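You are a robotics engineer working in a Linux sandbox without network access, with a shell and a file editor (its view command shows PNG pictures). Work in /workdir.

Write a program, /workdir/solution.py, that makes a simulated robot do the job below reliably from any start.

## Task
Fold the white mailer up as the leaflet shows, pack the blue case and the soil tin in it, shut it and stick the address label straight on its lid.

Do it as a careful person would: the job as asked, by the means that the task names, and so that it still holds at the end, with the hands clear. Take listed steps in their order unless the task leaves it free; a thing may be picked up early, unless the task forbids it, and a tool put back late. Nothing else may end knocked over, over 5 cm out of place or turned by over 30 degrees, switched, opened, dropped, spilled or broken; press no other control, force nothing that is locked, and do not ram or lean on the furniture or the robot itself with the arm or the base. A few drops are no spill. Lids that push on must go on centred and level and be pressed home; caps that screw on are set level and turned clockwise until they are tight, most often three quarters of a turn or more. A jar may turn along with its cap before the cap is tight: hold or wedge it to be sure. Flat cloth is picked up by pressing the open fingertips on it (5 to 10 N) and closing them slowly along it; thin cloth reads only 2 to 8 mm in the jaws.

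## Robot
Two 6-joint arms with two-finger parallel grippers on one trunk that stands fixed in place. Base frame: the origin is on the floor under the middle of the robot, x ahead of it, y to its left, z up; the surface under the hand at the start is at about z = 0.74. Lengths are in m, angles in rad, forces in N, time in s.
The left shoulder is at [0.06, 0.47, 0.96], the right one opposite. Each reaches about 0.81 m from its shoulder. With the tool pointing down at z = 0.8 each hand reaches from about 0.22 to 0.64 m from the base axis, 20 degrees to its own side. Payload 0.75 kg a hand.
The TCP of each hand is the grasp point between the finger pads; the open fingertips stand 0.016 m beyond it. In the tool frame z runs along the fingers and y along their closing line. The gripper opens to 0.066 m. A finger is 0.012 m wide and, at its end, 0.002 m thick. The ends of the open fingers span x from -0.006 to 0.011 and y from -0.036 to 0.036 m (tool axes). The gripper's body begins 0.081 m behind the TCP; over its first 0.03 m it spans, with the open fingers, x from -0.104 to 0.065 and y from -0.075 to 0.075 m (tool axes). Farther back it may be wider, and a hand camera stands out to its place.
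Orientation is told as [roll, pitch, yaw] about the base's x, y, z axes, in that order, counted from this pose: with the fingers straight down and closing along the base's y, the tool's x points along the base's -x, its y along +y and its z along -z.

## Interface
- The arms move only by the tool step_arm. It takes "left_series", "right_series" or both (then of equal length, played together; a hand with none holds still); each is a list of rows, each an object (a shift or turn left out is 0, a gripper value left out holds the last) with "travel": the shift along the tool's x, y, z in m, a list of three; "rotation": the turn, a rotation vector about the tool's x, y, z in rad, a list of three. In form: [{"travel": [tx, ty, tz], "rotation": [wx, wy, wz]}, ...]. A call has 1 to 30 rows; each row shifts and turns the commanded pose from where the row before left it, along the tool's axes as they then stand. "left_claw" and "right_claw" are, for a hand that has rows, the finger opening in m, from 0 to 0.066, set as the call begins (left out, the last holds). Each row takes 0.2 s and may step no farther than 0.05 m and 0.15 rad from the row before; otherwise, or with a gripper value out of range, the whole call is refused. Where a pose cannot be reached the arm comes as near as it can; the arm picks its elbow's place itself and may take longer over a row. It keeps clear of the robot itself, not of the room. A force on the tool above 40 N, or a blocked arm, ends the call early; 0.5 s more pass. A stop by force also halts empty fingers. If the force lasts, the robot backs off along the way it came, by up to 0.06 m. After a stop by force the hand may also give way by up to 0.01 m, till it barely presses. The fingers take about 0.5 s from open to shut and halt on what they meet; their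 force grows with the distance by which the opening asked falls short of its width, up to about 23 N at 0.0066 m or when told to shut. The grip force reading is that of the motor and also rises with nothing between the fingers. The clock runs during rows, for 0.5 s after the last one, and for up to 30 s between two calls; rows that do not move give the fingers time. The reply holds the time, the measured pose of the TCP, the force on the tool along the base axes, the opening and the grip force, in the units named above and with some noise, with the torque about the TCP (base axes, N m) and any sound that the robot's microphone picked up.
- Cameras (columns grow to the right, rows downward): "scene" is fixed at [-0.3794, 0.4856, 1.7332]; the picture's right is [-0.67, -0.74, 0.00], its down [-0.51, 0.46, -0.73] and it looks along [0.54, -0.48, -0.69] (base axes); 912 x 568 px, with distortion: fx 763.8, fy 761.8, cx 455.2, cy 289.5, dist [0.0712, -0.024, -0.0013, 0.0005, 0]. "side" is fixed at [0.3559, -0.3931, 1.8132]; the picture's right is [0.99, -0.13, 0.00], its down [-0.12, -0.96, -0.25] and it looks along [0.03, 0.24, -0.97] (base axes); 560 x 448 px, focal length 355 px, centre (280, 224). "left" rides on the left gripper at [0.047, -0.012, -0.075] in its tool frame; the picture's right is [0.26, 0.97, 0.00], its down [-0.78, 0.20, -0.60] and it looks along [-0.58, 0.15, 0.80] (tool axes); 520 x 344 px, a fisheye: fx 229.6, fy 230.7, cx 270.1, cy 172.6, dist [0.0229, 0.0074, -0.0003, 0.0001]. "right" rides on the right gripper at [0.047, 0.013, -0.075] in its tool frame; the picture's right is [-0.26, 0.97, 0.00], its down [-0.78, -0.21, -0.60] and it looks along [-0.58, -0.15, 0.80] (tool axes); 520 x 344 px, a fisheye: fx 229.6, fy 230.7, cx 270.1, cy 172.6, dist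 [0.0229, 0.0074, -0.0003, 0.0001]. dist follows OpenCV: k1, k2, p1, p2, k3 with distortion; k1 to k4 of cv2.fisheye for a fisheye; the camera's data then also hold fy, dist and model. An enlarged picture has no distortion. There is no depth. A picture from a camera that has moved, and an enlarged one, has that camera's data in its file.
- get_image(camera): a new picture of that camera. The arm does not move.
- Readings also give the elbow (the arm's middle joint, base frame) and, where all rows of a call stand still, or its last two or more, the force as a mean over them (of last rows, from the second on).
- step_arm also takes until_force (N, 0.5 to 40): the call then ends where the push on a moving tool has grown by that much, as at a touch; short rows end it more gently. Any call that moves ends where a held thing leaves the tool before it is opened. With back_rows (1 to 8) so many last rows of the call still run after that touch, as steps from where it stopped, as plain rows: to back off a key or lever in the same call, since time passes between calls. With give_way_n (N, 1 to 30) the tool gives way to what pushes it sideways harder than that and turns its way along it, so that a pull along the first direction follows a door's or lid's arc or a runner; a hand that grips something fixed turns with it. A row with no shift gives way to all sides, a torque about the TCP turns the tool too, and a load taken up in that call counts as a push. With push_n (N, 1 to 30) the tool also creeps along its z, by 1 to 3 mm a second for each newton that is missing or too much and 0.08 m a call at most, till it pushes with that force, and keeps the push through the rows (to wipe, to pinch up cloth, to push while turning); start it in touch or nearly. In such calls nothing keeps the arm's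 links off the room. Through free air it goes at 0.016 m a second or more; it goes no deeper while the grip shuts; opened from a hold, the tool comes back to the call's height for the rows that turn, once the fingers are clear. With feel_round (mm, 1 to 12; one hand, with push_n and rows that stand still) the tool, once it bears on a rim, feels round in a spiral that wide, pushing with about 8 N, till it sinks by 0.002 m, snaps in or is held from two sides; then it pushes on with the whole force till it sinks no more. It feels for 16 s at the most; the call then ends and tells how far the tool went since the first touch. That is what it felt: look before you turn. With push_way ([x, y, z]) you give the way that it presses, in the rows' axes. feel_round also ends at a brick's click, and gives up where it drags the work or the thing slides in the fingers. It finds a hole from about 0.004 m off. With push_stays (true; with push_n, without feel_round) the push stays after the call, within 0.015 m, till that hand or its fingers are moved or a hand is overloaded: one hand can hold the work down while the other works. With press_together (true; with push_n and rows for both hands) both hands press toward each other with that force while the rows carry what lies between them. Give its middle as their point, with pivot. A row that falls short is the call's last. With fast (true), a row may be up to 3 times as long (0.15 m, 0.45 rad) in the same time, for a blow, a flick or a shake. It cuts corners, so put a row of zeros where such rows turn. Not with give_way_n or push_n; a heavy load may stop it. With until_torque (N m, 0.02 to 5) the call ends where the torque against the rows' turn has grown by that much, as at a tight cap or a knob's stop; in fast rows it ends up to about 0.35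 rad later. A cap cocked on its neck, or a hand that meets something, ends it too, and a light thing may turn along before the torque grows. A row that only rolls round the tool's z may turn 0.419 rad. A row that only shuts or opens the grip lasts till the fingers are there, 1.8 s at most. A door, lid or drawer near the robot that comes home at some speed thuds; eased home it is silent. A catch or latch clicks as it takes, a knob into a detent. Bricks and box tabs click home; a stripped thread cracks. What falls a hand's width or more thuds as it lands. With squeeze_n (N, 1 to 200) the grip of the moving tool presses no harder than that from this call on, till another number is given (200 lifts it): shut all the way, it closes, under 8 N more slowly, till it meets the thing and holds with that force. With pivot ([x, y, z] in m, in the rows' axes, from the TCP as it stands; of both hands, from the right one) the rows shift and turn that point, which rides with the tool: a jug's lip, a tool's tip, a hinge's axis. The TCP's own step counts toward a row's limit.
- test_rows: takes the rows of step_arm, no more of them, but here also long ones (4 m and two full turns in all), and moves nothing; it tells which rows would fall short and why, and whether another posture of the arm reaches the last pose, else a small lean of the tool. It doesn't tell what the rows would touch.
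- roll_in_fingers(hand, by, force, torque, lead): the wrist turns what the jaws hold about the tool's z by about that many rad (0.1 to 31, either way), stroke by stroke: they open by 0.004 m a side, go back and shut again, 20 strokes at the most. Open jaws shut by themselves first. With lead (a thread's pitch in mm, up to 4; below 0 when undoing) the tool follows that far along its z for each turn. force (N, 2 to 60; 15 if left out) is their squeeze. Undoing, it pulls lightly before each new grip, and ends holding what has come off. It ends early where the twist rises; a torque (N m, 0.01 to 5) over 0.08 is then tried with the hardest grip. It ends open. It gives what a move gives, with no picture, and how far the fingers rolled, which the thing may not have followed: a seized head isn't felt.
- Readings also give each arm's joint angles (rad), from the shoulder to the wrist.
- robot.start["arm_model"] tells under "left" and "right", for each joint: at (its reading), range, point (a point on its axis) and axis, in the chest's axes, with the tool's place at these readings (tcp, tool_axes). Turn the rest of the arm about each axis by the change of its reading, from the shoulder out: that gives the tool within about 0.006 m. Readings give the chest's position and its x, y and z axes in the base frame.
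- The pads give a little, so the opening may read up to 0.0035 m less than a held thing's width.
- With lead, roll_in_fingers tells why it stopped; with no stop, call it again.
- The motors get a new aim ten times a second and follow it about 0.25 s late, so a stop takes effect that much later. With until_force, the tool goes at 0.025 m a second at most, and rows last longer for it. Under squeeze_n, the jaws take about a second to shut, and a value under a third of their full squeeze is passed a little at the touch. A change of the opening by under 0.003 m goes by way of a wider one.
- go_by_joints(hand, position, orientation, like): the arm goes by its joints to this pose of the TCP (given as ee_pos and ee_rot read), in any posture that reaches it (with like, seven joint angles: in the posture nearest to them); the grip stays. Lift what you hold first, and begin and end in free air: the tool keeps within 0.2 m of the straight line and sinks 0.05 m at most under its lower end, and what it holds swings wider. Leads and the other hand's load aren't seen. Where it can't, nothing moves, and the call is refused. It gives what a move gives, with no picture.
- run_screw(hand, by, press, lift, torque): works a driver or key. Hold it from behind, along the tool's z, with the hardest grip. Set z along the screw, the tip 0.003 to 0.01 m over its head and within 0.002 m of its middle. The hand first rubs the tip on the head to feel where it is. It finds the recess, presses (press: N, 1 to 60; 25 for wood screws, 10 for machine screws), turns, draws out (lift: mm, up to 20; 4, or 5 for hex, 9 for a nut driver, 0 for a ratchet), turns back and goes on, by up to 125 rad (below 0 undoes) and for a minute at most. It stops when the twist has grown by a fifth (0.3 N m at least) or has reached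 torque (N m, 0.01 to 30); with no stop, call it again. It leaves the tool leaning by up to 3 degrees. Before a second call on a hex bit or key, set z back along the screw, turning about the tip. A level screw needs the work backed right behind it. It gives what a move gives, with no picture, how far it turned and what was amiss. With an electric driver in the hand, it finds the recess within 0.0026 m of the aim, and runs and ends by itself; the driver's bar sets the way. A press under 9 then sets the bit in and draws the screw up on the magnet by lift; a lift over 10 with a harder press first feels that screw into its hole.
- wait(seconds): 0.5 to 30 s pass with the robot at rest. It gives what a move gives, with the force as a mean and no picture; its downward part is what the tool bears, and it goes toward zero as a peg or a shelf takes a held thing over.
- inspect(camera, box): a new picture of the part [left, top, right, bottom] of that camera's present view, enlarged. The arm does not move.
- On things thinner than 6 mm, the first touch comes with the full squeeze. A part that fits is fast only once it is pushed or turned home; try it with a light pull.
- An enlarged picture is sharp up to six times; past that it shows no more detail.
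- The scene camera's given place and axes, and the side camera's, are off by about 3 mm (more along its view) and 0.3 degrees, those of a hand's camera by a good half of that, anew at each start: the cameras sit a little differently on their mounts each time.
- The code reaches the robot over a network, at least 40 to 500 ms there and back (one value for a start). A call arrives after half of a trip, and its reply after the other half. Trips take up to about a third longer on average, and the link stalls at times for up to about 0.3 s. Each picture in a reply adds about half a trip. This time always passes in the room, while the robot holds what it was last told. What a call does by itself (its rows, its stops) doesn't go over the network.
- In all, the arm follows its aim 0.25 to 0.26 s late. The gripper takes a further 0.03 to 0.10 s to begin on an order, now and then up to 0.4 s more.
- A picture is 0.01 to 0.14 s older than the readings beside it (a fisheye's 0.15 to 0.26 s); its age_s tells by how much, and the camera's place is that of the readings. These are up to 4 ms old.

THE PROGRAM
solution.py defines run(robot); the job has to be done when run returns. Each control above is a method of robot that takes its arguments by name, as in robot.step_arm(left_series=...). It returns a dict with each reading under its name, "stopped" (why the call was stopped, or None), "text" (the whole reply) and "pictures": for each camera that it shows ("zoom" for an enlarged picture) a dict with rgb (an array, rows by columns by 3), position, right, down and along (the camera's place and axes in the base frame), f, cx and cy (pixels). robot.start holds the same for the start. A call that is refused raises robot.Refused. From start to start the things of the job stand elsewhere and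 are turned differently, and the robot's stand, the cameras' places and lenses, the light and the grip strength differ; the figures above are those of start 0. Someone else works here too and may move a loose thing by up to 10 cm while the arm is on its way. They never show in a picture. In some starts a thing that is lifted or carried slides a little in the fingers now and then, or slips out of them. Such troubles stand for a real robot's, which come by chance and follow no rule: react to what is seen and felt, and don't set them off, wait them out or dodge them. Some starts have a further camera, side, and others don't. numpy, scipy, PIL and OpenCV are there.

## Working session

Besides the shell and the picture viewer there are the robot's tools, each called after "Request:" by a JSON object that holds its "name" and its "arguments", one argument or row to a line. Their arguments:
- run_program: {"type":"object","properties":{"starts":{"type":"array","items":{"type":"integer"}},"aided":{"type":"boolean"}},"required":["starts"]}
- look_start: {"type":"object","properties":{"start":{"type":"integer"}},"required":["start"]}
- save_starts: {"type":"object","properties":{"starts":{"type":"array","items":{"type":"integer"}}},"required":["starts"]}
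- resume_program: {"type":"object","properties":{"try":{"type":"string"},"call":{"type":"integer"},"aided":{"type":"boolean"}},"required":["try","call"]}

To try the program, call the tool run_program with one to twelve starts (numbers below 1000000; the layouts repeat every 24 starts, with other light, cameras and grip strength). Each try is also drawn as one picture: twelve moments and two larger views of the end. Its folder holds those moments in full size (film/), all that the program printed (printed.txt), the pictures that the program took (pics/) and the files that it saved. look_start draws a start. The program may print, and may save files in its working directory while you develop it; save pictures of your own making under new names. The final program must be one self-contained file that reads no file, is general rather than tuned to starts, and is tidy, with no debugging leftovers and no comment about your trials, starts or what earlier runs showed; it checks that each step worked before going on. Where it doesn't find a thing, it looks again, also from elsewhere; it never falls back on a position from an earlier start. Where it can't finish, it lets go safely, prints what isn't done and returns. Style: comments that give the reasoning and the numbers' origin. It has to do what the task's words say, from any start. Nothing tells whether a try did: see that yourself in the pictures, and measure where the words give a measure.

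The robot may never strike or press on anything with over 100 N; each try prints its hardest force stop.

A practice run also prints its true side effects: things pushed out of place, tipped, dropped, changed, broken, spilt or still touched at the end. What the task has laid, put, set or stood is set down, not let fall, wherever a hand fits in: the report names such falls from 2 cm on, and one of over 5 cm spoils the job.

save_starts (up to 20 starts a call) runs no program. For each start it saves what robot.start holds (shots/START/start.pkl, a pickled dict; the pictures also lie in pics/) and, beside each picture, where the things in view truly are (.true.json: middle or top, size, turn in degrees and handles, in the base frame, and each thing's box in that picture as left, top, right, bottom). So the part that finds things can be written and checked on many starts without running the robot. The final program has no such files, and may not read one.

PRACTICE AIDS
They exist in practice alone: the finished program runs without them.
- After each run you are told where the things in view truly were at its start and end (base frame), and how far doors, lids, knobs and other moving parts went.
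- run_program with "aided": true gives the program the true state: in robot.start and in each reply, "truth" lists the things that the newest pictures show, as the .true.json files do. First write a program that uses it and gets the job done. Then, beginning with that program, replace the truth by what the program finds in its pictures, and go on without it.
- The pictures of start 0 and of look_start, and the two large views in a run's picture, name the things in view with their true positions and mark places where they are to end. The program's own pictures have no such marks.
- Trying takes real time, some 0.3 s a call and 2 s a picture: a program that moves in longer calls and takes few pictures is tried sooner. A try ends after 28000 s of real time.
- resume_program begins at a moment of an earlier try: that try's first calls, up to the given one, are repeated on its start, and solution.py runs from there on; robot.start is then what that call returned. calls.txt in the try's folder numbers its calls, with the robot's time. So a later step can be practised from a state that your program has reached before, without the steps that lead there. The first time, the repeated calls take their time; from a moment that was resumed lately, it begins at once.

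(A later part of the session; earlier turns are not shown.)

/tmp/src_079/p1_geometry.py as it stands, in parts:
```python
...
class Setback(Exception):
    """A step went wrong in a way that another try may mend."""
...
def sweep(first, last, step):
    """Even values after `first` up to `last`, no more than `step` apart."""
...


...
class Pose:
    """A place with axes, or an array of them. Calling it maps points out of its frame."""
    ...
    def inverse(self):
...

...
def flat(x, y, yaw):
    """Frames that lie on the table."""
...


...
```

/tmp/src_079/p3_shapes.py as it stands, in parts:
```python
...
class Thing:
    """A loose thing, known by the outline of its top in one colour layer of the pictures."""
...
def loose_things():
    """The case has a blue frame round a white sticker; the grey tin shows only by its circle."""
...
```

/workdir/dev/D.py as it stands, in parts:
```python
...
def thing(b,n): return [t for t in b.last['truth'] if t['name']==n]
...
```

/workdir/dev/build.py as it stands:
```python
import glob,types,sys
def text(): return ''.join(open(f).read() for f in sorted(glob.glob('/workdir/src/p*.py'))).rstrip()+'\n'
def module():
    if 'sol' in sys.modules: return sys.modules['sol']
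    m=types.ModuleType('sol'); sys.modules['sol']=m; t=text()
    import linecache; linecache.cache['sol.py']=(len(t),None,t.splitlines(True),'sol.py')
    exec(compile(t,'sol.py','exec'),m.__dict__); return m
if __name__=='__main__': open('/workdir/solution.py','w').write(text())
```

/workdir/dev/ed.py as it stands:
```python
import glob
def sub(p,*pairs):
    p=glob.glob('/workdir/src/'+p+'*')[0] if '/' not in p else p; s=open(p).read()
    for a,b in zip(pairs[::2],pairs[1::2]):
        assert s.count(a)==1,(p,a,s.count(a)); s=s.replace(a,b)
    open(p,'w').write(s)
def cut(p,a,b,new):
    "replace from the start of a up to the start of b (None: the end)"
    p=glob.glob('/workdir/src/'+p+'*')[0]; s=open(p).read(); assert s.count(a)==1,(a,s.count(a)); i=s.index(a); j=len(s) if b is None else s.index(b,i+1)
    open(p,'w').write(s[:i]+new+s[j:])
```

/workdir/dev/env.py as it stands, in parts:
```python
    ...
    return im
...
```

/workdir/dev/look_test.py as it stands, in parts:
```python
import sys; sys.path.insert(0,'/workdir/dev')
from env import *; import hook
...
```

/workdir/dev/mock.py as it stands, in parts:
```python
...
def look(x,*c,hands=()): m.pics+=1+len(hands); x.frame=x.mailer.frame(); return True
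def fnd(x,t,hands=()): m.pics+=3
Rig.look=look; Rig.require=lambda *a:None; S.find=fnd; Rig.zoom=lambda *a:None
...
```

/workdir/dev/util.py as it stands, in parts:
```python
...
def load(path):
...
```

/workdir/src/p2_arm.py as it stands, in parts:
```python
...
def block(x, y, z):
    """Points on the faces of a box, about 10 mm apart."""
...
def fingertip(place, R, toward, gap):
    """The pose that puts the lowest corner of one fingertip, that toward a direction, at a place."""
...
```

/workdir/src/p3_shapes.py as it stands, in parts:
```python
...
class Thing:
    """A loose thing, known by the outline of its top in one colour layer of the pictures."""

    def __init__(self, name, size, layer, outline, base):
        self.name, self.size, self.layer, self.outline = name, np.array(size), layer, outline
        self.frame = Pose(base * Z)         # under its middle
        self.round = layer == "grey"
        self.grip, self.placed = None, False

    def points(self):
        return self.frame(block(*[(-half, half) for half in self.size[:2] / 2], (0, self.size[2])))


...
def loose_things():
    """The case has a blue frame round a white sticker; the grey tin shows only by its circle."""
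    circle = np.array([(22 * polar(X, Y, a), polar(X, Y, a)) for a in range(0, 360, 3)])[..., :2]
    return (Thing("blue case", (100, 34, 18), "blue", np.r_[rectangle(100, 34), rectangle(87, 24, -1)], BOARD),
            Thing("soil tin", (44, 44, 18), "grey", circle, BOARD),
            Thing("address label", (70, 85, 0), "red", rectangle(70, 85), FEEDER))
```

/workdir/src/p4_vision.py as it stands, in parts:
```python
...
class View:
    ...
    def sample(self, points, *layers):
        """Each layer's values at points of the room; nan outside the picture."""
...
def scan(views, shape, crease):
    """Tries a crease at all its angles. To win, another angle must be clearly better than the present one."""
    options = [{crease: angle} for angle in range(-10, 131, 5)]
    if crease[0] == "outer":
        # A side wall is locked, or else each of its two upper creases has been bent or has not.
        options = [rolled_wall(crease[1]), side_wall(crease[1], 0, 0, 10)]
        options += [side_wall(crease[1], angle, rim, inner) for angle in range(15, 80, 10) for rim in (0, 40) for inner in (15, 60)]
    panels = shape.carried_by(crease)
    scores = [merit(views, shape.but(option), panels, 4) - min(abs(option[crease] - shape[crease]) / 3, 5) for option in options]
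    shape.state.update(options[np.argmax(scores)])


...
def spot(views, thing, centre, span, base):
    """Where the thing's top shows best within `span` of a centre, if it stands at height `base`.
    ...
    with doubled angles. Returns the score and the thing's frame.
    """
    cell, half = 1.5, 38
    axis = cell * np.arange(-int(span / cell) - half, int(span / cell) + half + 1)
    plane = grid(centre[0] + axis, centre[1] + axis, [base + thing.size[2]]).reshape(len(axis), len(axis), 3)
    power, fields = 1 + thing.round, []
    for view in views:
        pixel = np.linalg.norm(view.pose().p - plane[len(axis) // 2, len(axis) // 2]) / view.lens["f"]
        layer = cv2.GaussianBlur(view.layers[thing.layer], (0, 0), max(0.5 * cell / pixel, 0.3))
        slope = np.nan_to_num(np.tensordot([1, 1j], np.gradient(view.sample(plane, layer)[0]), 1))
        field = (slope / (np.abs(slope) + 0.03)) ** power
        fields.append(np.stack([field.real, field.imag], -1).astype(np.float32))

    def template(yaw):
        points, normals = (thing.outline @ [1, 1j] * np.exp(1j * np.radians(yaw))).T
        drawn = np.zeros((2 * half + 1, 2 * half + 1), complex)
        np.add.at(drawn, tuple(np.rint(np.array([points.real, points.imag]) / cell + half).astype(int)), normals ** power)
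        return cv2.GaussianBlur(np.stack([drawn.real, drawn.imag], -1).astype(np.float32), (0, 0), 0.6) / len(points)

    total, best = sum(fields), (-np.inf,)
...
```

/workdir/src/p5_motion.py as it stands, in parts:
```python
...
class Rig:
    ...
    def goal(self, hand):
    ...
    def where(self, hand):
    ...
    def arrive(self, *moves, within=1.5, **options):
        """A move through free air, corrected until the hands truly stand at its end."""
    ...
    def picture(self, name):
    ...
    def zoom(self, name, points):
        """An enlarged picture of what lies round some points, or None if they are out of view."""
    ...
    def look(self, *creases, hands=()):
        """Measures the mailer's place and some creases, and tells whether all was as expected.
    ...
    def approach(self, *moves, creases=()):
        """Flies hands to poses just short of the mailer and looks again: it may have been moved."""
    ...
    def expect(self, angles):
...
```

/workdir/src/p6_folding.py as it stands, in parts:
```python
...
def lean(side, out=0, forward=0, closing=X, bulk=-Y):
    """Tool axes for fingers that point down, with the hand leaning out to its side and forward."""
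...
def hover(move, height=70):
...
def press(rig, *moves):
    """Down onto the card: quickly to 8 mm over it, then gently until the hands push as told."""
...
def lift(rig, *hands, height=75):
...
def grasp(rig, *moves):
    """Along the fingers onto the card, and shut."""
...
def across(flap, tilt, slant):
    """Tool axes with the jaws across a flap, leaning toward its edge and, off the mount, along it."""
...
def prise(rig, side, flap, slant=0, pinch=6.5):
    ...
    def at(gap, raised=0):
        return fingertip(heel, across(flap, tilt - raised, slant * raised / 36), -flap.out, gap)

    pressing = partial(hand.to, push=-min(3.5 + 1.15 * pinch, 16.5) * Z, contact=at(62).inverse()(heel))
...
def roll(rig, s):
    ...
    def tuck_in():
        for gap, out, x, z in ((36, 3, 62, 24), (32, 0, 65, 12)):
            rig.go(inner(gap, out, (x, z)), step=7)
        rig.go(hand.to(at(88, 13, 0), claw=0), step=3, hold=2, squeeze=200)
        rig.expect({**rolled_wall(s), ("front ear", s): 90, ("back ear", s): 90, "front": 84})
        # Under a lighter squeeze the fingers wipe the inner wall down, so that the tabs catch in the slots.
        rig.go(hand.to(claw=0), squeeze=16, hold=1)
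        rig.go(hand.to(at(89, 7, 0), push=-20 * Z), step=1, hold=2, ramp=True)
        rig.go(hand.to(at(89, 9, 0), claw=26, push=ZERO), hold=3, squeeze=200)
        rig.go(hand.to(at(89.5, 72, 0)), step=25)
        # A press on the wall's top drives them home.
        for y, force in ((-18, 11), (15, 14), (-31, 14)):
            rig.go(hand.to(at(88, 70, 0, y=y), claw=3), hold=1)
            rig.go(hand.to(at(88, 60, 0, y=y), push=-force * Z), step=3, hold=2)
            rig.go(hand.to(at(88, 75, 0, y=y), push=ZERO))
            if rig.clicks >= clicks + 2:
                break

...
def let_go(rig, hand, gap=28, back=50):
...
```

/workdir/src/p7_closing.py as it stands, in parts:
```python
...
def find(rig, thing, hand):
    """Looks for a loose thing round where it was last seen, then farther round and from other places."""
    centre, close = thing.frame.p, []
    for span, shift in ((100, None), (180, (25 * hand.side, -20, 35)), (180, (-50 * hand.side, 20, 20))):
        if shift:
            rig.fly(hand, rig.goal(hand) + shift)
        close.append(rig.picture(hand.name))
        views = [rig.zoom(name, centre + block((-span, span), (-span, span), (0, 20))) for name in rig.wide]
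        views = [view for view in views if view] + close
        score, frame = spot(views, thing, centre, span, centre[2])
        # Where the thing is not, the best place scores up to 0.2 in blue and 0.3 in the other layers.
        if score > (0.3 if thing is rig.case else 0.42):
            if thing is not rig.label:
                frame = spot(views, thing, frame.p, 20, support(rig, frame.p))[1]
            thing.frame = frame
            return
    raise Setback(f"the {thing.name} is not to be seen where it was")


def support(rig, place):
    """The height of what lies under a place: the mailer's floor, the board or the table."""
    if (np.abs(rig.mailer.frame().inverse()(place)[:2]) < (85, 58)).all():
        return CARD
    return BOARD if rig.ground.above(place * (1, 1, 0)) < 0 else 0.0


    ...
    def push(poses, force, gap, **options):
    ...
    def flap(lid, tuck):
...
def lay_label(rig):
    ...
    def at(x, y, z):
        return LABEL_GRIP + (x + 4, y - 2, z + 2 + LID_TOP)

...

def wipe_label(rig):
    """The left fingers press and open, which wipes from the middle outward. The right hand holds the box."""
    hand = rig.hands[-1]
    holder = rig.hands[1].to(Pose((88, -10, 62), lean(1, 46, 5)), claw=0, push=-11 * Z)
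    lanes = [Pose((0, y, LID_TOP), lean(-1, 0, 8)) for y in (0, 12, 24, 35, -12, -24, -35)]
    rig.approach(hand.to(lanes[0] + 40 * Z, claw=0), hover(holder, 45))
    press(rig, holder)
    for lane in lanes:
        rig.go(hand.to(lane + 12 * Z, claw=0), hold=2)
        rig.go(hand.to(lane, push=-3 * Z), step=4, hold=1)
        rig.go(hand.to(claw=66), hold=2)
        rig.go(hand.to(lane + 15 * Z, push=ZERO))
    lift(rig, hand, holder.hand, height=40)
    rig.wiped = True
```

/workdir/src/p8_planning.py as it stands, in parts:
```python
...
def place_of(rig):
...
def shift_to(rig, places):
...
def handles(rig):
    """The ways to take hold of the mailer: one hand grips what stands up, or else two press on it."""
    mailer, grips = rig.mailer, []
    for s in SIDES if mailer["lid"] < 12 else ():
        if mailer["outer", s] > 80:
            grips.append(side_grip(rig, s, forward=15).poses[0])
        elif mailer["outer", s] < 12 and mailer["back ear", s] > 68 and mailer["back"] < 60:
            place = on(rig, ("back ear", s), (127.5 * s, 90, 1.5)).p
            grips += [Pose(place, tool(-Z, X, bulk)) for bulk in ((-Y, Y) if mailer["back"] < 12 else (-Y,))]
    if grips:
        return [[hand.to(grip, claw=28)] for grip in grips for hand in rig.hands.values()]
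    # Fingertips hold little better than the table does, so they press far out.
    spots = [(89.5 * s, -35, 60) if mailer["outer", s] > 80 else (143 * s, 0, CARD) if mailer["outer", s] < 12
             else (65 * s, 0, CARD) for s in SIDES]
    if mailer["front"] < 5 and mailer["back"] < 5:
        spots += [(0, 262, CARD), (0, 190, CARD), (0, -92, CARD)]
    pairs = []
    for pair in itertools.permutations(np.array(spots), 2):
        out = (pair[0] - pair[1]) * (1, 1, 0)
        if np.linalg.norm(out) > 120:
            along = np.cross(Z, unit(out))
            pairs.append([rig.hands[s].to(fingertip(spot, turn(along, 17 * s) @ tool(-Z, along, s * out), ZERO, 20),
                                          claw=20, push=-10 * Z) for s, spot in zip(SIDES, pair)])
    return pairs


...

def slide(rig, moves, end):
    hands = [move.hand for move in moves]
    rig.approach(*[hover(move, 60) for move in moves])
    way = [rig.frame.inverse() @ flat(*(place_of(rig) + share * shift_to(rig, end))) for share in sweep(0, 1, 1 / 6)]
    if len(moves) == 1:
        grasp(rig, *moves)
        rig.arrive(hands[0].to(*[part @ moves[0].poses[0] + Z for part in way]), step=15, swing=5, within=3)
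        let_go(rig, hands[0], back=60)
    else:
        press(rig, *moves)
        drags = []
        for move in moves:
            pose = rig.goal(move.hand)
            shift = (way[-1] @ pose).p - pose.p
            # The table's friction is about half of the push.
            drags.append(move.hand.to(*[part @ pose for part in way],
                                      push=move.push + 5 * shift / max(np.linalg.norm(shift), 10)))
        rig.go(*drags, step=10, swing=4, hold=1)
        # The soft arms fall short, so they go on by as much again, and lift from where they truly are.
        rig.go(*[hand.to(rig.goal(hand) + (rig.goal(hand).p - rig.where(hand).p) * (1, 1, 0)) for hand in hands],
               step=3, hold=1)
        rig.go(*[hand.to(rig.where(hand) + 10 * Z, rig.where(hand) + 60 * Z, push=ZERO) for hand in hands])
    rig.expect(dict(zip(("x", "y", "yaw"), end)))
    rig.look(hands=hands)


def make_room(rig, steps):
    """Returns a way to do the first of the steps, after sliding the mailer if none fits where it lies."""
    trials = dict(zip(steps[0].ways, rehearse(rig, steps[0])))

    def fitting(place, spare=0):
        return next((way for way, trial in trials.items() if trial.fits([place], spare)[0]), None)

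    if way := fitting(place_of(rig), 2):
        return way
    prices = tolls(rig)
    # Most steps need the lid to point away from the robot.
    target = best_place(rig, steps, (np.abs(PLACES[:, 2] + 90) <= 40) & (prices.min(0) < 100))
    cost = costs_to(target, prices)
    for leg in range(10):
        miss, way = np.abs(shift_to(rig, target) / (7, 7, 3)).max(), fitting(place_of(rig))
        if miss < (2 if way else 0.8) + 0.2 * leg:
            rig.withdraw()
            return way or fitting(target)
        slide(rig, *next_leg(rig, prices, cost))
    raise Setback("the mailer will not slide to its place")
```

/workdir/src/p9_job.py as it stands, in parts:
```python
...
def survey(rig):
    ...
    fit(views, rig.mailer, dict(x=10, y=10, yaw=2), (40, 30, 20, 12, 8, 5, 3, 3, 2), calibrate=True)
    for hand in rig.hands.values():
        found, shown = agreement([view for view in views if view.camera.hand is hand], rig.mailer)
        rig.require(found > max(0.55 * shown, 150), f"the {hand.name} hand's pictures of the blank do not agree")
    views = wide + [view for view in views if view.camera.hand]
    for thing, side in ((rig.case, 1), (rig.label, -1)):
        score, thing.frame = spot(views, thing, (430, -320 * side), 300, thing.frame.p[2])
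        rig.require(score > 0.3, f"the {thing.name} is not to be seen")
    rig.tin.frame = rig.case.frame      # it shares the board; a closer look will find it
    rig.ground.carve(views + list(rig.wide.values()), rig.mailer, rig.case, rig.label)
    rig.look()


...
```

View /tmp/a.png

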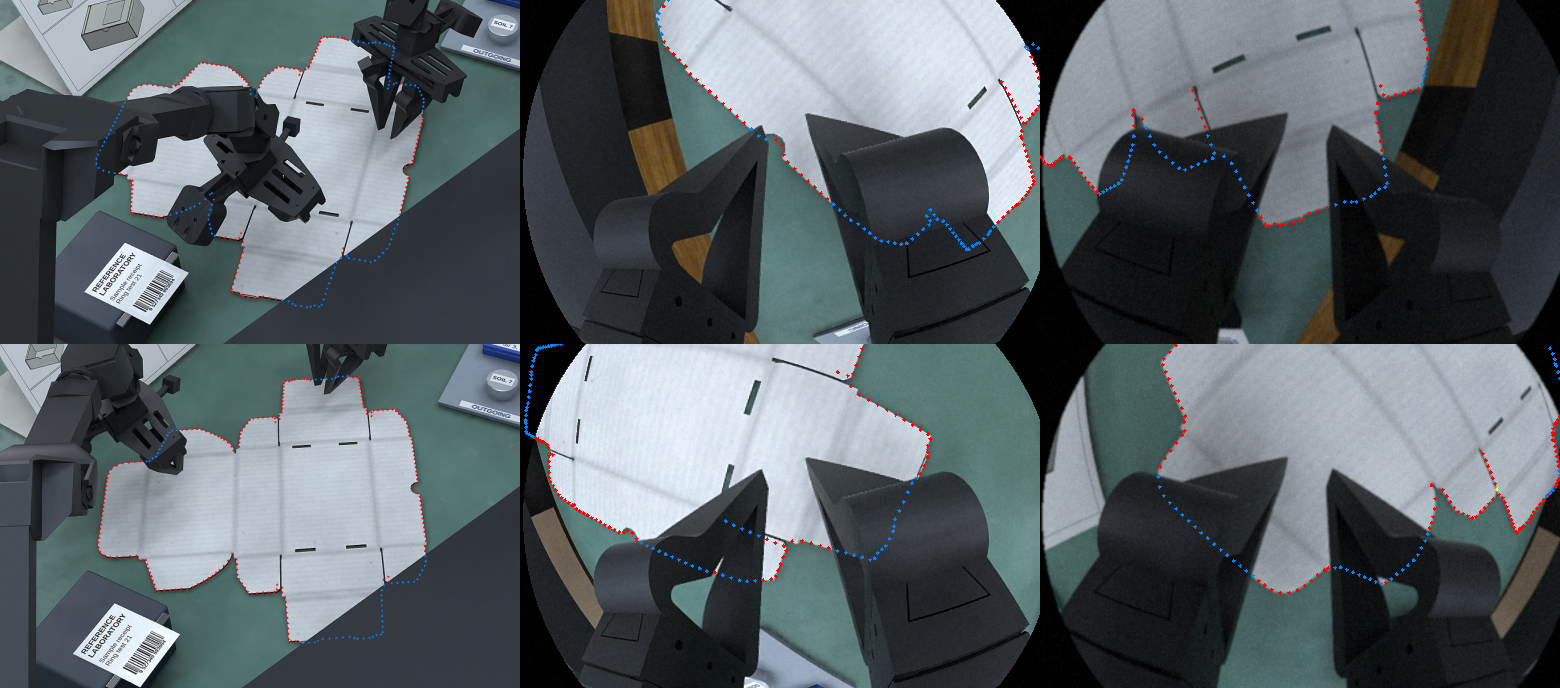

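```bash
cd /workdir; cp -r src /tmp/src_085; cat > /tmp/e2.py <<'EOF'
import sys; sys.path.insert(0,'/workdir/dev')
from ed import *
# --- tin features
sub('p3','''    """A loose thing, known by the outline of its top in one colour layer of the pictures."""

    def __init__(self, name, size, layer, outline, base):
        self.name, self.size, self.layer, self.outline = name, np.array(size), layer, outline
        self.frame = Pose(base * Z)         # under its middle
        self.round = layer == "grey"
''','''    """A loose thing, known by the outline of its top in some colour layers of the pictures.

    `gains` weighs those layers, and `least` lies between what spot() scores on the thing and elsewhere.
    """

    def __init__(self, name, size, gains, least, outline, base):
        self.name, self.size, self.gains, self.least, self.outline = name, np.array(size), gains, least, outline
        self.frame = Pose(base * Z)         # under its middle
        self.round = size[0] == size[1]
''','''    """The case has a blue frame round a white sticker; the grey tin shows only by its circle."""''',
'''    """The case has a blue frame round a white sticker; the grey tin shows only by a faint circle."""''',
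'''(Thing("blue case", (100, 34, 18), "blue", np.r_[''','''(Thing("blue case", (100, 34, 18), dict(blue=1), 0.3, np.r_[''',
'''"grey", circle''','''dict(grey=6, blue=12), 0.52, circle''','''"red", rectangle''','''dict(red=1), 0.42, rectangle''')
sub('p4','''        layer = cv2.GaussianBlur(view.layers[thing.layer], (0, 0), max(0.5 * cell / pixel, 0.3))
        slope = np.nan_to_num(np.tensordot([1, 1j], np.gradient(view.sample(plane, layer)[0]), 1))
        field = (slope / (np.abs(slope) + 0.03)) ** power
''','''        layers = [cv2.GaussianBlur(gain * view.layers[name], (0, 0), max(0.6 * cell / pixel, 0.3))
                  for name, gain in thing.gains.items()]
        slopes = np.nan_to_num(np.tensordot([1, 1j], np.gradient(view.sample(plane, *layers), axis=(1, 2)), 1))
        field = ((slopes / (np.linalg.norm(slopes, axis=0) + 0.03)) ** power).sum(0)
''','''    if crease[0] == "outer":
''','''    if crease == "lid":
        # Once shut, it has no outline of its own; it is known by not standing up.
        options = [{crease: angle} for angle in (*range(-10, 71, 5), 95)]
    if crease[0] == "outer":
''')
cut('p7','    centre, close = thing.frame.p, []','def support','''    centre, views, first = thing.frame.p, [], rig.goal(hand)
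    # Drawn back toward its camera's side, the hand looks past its fingers and hides less.
    for span, shift in ((100, None), (180, (70, 0, -35)), (180, (10, 60, -50)), (180, (10, -60, -50))):
        if shift:
            with suppress(Setback):
                rig.fly(hand, first @ Pose(shift))
        views += [rig.zoom(name, centre + block((-span, span), (-span, span), (0, 20))) for name in rig.wide]
        views = [view for view in views if view] + [rig.picture(hand.name)]
        score, frame = spot(views, thing, centre, span, centre[2])
        if score > thing.least:
            if thing is not rig.label:
                frame = spot(views, thing, frame.p, 20, support(rig, frame.p))[1]
            thing.frame = frame
            return
    raise Setback(f"the {thing.name} is not to be seen where it was")


''')
sub('p9','''    rig.tin.frame = rig.case.frame      # it shares the board; a closer look will find it
''','''    # The tin shares the case's board. A closer look will confirm it.
    rig.tin.frame = spot(views, rig.tin, rig.case.frame.p, 110, BOARD)[1]
''')
# --- force stops
sub('p6','''        return fingertip(heel, across(flap, tilt - raised, slant * raised / 36), -flap.out, gap)
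''','''        flank = 0.5 * max(raised - 28, 0) * Z       # past 28 degrees the finger rolls onto its flank
        return fingertip(heel + flank, across(flap, tilt - raised, slant * raised / 36), -flap.out, gap)
''','''        rig.go(hand.to(at(89, 9, 0), claw=26, push=ZERO), hold=3, squeeze=200)
''','''        rig.go(hand.to(push=-6 * Z), hold=1)        # or the bent arm would drive the opening fingers onto the floor
        rig.go(hand.to(at(89, 10, 0), claw=26, push=ZERO), hold=3, squeeze=200)
''')
# --- label
sub('p7','return LABEL_GRIP + (x + 4, y - 2, z + 2 + LID_TOP)','return LABEL_GRIP + (x + 2, y + 1, z + 2 + LID_TOP)')
cut('p7','def wipe_label',None,'''def wipe_label(rig):
    """The left fingertips stroke the label from its middle to both sides. The right ones hold the box."""
    hand = rig.hands[-1]
    holder = rig.hands[1].to(Pose((88, 0, 62), lean(1, 46, 5)), claw=0, push=-11 * Z)

    def at(x, y, z=0):
        return fingertip((x, y, LID_TOP + z), lean(-1, 20, 8), -X, 0)

    rig.approach(hand.to(at(0, 0, 40), claw=0), hover(holder, 45))
    press(rig, holder)
    for y, s in itertools.product((0, 13, 26, 38, -13, -26, -38), SIDES):
        rig.go(hand.to(rig.goal(hand) + 10 * Z, at(-5 * s, y, 10), at(-5 * s, y, 1), push=ZERO))
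        rig.go(hand.to(at(-5 * s, y), at(38 * s, y), push=(2 * s, 0, -3)), step=11)
    lift(rig, hand, holder.hand, height=40)
    rig.wiped, rig.squared = True, False        # the strokes may have dragged the lid back
''')
# --- drag
cut('p8','def slide(rig, moves, end):','def make_room','''def carry(rig, move, way):
    grasp(rig, move)
    rig.arrive(move.hand.to(*[part @ move.poses[0] + Z for part in way]), step=15, swing=5, within=3)
    let_go(rig, move.hand, back=60)


def drag(rig, moves, way):
    """Two hands press on the card and take it along. The table's friction is about half of their push."""
    hands, end, drags = [move.hand for move in moves], rig.frame @ way[-1], []
    press(rig, *moves)
    for move in moves:
        pose = rig.goal(move.hand)
        shift = way[-1](pose.p) - pose.p
        drags.append(move.hand.to(*[part @ pose for part in way], push=move.push + 5 * shift / max(np.linalg.norm(shift), 10)))
    rig.go(*drags, step=10, swing=4, hold=1)
    # The soft arms fall short and the fingertips creep, so they go on by what the card still lacks.
    with suppress(Setback):
        for _ in range(3):
            rig.look(hands=hands)
            lacks = np.array([(rig.frame.inverse() @ end)(rig.where(hand).p) - rig.where(hand).p for hand in hands])
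            most = np.linalg.norm(lacks, axis=1).max()
            if most < 6:
                break
            rig.go(*[hand.to(rig.goal(hand) + lack * min(1, 18 / most)) for hand, lack in zip(hands, lacks)], step=5, hold=1)
    rig.go(*[hand.to(rig.where(hand) + 10 * Z, rig.where(hand) + 60 * Z, push=ZERO) for hand in hands])


def slide(rig, moves, end):
    rig.approach(*[hover(move, 60) for move in moves])
    way = [rig.frame.inverse() @ flat(*(place_of(rig) + share * shift_to(rig, end))) for share in sweep(0, 1, 1 / 6)]
    rig.expect(dict(zip(("x", "y", "yaw"), end)))
    if len(moves) == 1:
        carry(rig, *moves, way)
    else:
        drag(rig, moves, way)
    rig.look(hands=[move.hand for move in moves])


''')
sub('p8','claw=20, push=-10 * Z)','claw=20, push=-8 * Z)')
EOF
python /tmp/e2.py; grep -n "layer\b" dev/*.py | head; python dev/look_test.py 085 2>&1 | cut -c1-150
```

```text
085_start0: 109 looks rms [0.6 0.6 0.3] cpu 29
  085_start0 924 v4 mode0 [ 0.5 -0.4  0.2] 324/395 L=91(97; prior 97)
  085_start0 960 v2 mode0 [ 0.7 -0.2  0.4] 185/217 L=95(91; prior 93)
085_start13: 62 looks rms [4.4 7.3 1.3] cpu 21
  085_start13 564 v2 mode1 [-0.6 -0.3 -0.4] 106/124 L=24(98; prior 97)
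  085_start13 570 v4 mode0 [-0.7 -0.6 -0.1] 332/381 L=92(98; prior 97)
  085_start13 588 v2 mode1 [-0.3 -0.2 -0. ] 95/124 L=35(93; prior 93)
  085_start13 626 v1 mode1 [ 33.6 -57.5   9.9] 10/45 
  085_start13 668 v1 mode1 [5.  0.1 2.1] 67/101 
085_start14: 54 looks rms [1.  0.6 0.2] cpu 35
085_start3: 63 looks rms [1.1 0.9 0.2] cpu 27
  085_start3 689 v1 mode1 [ 4.9  0.1 -0.1] 58/118 
  085_start3 694 v3 mode1 [5.4 0.7 0.3] 195/287 
```

```bash
cd /workdir; cat > /tmp/e3.py <<'EOF'
import sys; sys.path.insert(0,'/workdir/dev')
from ed import *
cut('p8','def carry(rig, move, way):','def make_room','''def sliding_to(rig, end):
    """The turns and shifts that take the mailer to a place, where it is expected from now on."""
    way = [rig.frame.inverse() @ flat(*(place_of(rig) + share * shift_to(rig, end))) for share in sweep(0, 1, 1 / 6)]
    rig.expect(dict(zip(("x", "y", "yaw"), end)))
    return way


def carry(rig, moves, end):
    hand, grip = moves[0].hand, moves[0].poses[0]
    grasp(rig, *moves)
    rig.arrive(hand.to(*[part @ grip + Z for part in sliding_to(rig, end)]), step=15, swing=5, within=3)
    let_go(rig, hand, back=60)


def drag(rig, moves, end):
    """Two hands press on the card and take it along. The table's friction is about half of their push."""
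    press(rig, *moves)
    hands, way, drags = [move.hand for move in moves], sliding_to(rig, end), []
    for move in moves:
        pose = rig.goal(move.hand)
        shift = way[-1](pose.p) - pose.p
        drags.append(move.hand.to(*[part @ pose for part in way], push=move.push + 5 * shift / max(np.linalg.norm(shift), 10)))
    rig.go(*drags, step=10, swing=4, hold=1)
    # The soft arms fall short and the fingertips creep, so they go on by what the card still lacks.
    with suppress(Setback):
        for _ in range(3):
            rig.look(hands=hands)
            tips = np.array([rig.where(hand).p for hand in hands])
            lacks = (rig.frame.inverse() @ flat(*end))(tips) - tips
            most = np.linalg.norm(lacks, axis=1).max()
            if most < 6:
                break
            rig.go(*[hand.to(rig.goal(hand) + lack * min(1, 18 / most)) for hand, lack in zip(hands, lacks)], step=5, hold=1)
    rig.go(*[hand.to(rig.where(hand) + 10 * Z, rig.where(hand) + 60 * Z, push=ZERO) for hand in hands])


def slide(rig, moves, end):
    rig.approach(*[hover(move, 60) for move in moves])
    (carry if len(moves) == 1 else drag)(rig, moves, end)
    rig.look(hands=[move.hand for move in moves])


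''')
EOF
python /tmp/e3.py; sed -i 's/^def fnd(x,t,hands=()): m.pics+=3/def fnd(x,t,hand): m.pics+=3/' dev/mock.py; (python dev/mock.py 12 2>&1 | tail -14 | cut -c1-200 > /tmp/m12.txt;  python dev/plan_test.py $(seq 0 9) > /tmp/pt1.txt 2>&1) & python dev/plan_test.py $(seq 10 23) > /tmp/pt2.txt 2>&1; wait; cat /tmp/m12.txt /tmp/pt1.txt /tmp/pt2.txt | cut -c1-260
```

```text
       set_down:1473>press:1069 right body-card 9
       set_down:1475 right body-card 9
       set_down:1476>lift:1077 right body-card 10
333 t695 pics 149 crease the tuck flap [430. -40. -80.]
349 t734 pics 153 crease the wings and the lid [430. -40. -80.]
       crease_tuck:1498 right body-card 7
       crease_tuck:1499 right body-card 8
387 t826 pics 157 shut the lid [430. -40. -80.]
401 t866 pics 161 square the walls [430. -40. -80.]
       shut:1605 left body-card 9
420 t915 pics 174 stick the label on [340.   0. -90.]
439 t957 pics 181 wipe the label down [340.   0. -90.]
476 t1041 pics 185 square the walls [340.   0. -90.]
487 1076.9000000000005 189 {}
0: [439 -110 46] |0 >[440 -110 40] >[440 -140 10] >[400 -100 -30] >[390 -90 -40] >[380 -80 -40] >[370 -40 -50] >[360 -50 -60] >[350 -60 -70] >[330 -70 -90] |3 >[290 -120 -90] w3 |4 >[330 -90 -100] >[360 -90 -80] w6 |7 >[380 -60 -90] |10 >[340 -100 -100] w10 |1
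1: [341 -37 -111] |3 >[360 30 -130] >[350 40 -130] |8 >[370 20 -130] >[390 0 -110] >[410 10 -90] |10 |11 >[430 -40 -80] |17 >[340 0 -90] 16s
2: [312 -183 -88] w3 |4 >[350 -90 -70] w6 w7 |8 >[330 -100 -90] |10 >[330 -140 -90] w10 |11 COST111 >[340 -140 -90] >[440 -40 -110] |15 >[420 10 -100] |17 >[320 -30 -90] 16s
3: [341 -35 -88] |3 >[360 20 -80] w6 |7 >[400 20 -90] |11 >[420 -10 -80] 12s
4: [388 128 -88] |0 >[320 0 -80] |6 >[360 20 -80] |7 w7 |10 w10 |11 >[390 20 -90] 19s
5: [269 -142 -84] |0 COST169 >[290 -130 -90] >[300 -110 -90] |3 w3 |6 >[360 -90 -100] w6 |7 >[370 -50 -110] |9 >[330 -90 -90] w10 |11 COST111 >[390 -30 -90] >[410 20 -100] |15 >[400 0 -90] |17 >[330 -20 -90] 29s
6: [351 -84 -96] |3 >[350 -10 -70] w6 w7 |8 >[320 -10 -90] w10 |11 COST112 >[350 -10 -120] >[440 -20 -110] |15 >[380 -20 -90] |16 >[390 20 -80] 14s
7: [323 -4 -65] |0 >[350 0 -60] >[340 0 -70] >[320 0 -90] |6 >[380 -10 -90] w10 |11 >[390 20 -90] 13s
8: [387 -114 -110] |2 >[300 -110 -90] |3 w3 |6 >[380 -90 -90] w6 w10 |11 >[420 20 -100] |17 >[320 -30 -90] 14s
9: [374 -111 -127] |2 >[370 -110 -120] >[360 -110 -120] >[350 -80 -120] >[340 -70 -110] >[320 -90 -90] |3 >[290 -120 -90] w3 |4 >[360 -80 -80] w6 |7 >[380 -90 -90] w10 |11 >[420 20 -100] |17 >[330 -10 -90] 20s
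10: [341 10 -82] |0 >[310 10 -90] |6 >[370 -20 -80] w7 w10 |11 >[390 20 -90] 15s
11: [365 -39 -108] |0 >[350 -30 -90] >[320 0 -90] |6 >[380 -20 -90] w10 |11 >[390 20 -90] 14s
12: [407 -28 160] |0 >[410 10 200] >[400 40 -150] >[390 40 -140] >[360 20 -120] >[350 20 -120] >[340 10 -110] >[320 -10 -90] |6 >[370 -10 -100] |10 >[350 10 -90] |11 >[430 -40 -80] |17 >[340 0 -90] 22s
13: [303 80 -92] |0 >[290 100 -90] w0 |6 >[320 130 -90] >[340 160 -120] >[340 170 -120] >[350 180 -130] |8 >[330 130 -100] >[330 90 -90] |11 COST105 >[340 90 -90] >[380 50 -80] 15s
14: [324 5 -89] |6 >[380 -20 -90] w10 |11 >[390 20 -90] 9s
15: [391 154 -76] |0 >[330 10 -80] >[320 0 -90] |6 >[380 -10 -90] w10 |11 >[390 20 -90] 13s
16: [481 73 81] w0 |1 >[490 60 80] >[480 30 80] >[460 10 60] >[450 0 50] >[450 -10 40] >[420 -40 10] >[420 -60 -10] >[420 -40 -30] >[420 -30 -40] >[390 0 -70] STUCK 1 the mailer will not slide to its place; |2 >[370 20 -90] |3 |7 >[380 -10 -90] w10 |11 >[390 3
17: [307 -110 -64] |0 COST237 >[320 -110 -80] >[320 -140 -90] w3 |4 >[350 -90 -60] w6 |7 >[330 -110 -80] >[330 -110 -90] >[350 -90 -110] |9 >[320 -130 -90] w10 |11 COST109 >[350 -100 -120] >[390 -40 -100] |17 >[310 -80 -90] 18s
18: [365 -123 -95] |3 >[360 -120 -90] >[290 -120 -90] w3 |4 >[360 -90 -80] w6 |7 w7 w10 |11 >[430 20 -100] |17 >[330 -30 -90] 12s
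19: [366 -39 -83] |0 >[350 -30 -80] >[320 0 -90] |6 >[360 -20 -100] |7 |10 >[350 10 -90] |11 >[420 -10 -80] 19s
20: [340 -15 -93] |3 >[360 10 -80] w6 |7 w7 |10 >[350 -10 -90] w10 |11 >[380 10 -90] |15 |16 >[390 30 -80] 17s
21: [364 9 -115] |0 >[350 10 -120] >[340 10 -110] >[320 0 -90] |6 >[380 -10 -90] w10 |11 >[410 20 -90] 11s
22: [337 -50 -67] |0 >[320 -40 -80] >[320 -10 -80] |6 >[380 -10 -90] w10 |11 >[390 20 -90] 13s
23: [322 -27 -114] |0 >[330 -10 -70] |6 >[350 -30 -80] >[370 -10 -100] |10 |11 >[380 -100 -90] |15 >[390 0 -90] 20s
```

```bash
cd /workdir; cat > solution.py <<'EOF'
import sys; sys.path.insert(0,'/workdir/dev'); import hook
def run(robot): hook.run(robot,trust=False,tries=3,until=1600)
EOF
python - <<'EOF'
import sys; sys.path.insert(0,'/workdir/dev')
from env import *; import hook
for f in sorted(glob.glob('/workdir/runs/085*/find*.pkl')):
    d=pickle.load(open(f,'rb')); th={t.name:t for t in loose_things()}[d['thing'].name]; t=d['things'].get(th.name)
    sc,fr=spot(d['views'],th,d['prior'].p,100,d['prior'].p[2]); print(f[18:],th.name,round(float(sc),2),fr.p[:2]-1e3*np.array(t['centre'][:2]))
EOF
```

```text
start0/find768.pkl blue case 0.66 [ 1.  -0.5]
start0/find792.pkl blue case 0.7 [3.4 0.5]
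start0/find797.pkl soil tin 0.88 [0.5 0. ]
start0/find801.pkl soil tin 0.81 [0.5 0. ]
start0/find824.pkl soil tin 0.78 [ 1.3 -0.9]
start0/find970.pkl address label 0.85 [3.5 0. ]
start13/find399.pkl blue case 0.7 [0.  0.5]
start13/find433.pkl blue case 0.65 [ 0.  -2.4]
start13/find438.pkl soil tin 0.84 [0.  1.5]
start13/find443.pkl soil tin 0.8 [0.  1.5]
start13/find468.pkl soil tin 0.62 [-0.5  0.9]
start13/find598.pkl address label 0.83 [1. 1.]
start14/find353.pkl blue case 0.57 [-1.5  2.5]
start14/find357.pkl blue case 0.6 [-1.5  4. ]
start14/find381.pkl blue case 0.69 [-0.5  2.4]
start14/find386.pkl soil tin 0.9 [-1.   2.5]
start14/find390.pkl soil tin 0.79 [-1.   2.5]
start14/find414.pkl soil tin 0.65 [-2.1  1.6]
start14/find541.pkl address label 0.86 [-0.5  3. ]
start3/find378.pkl blue case 0.56 [-1.  3.]
start3/find403.pkl blue case 0.43 [-2.8  0.6]
start3/find416.pkl soil tin 0.65 [-1.  2.]
start3/find431.pkl soil tin 0.64 [-1.  2.]
start3/find446.pkl soil tin 0.64 [-1.  2.]
start3/find454.pkl soil tin 0.71 [0.5 3.5]
start3/find476.pkl soil tin 0.61 [-3.4  0.1]
start3/find614.pkl address label 0.83 [-5.5  3.5]
```

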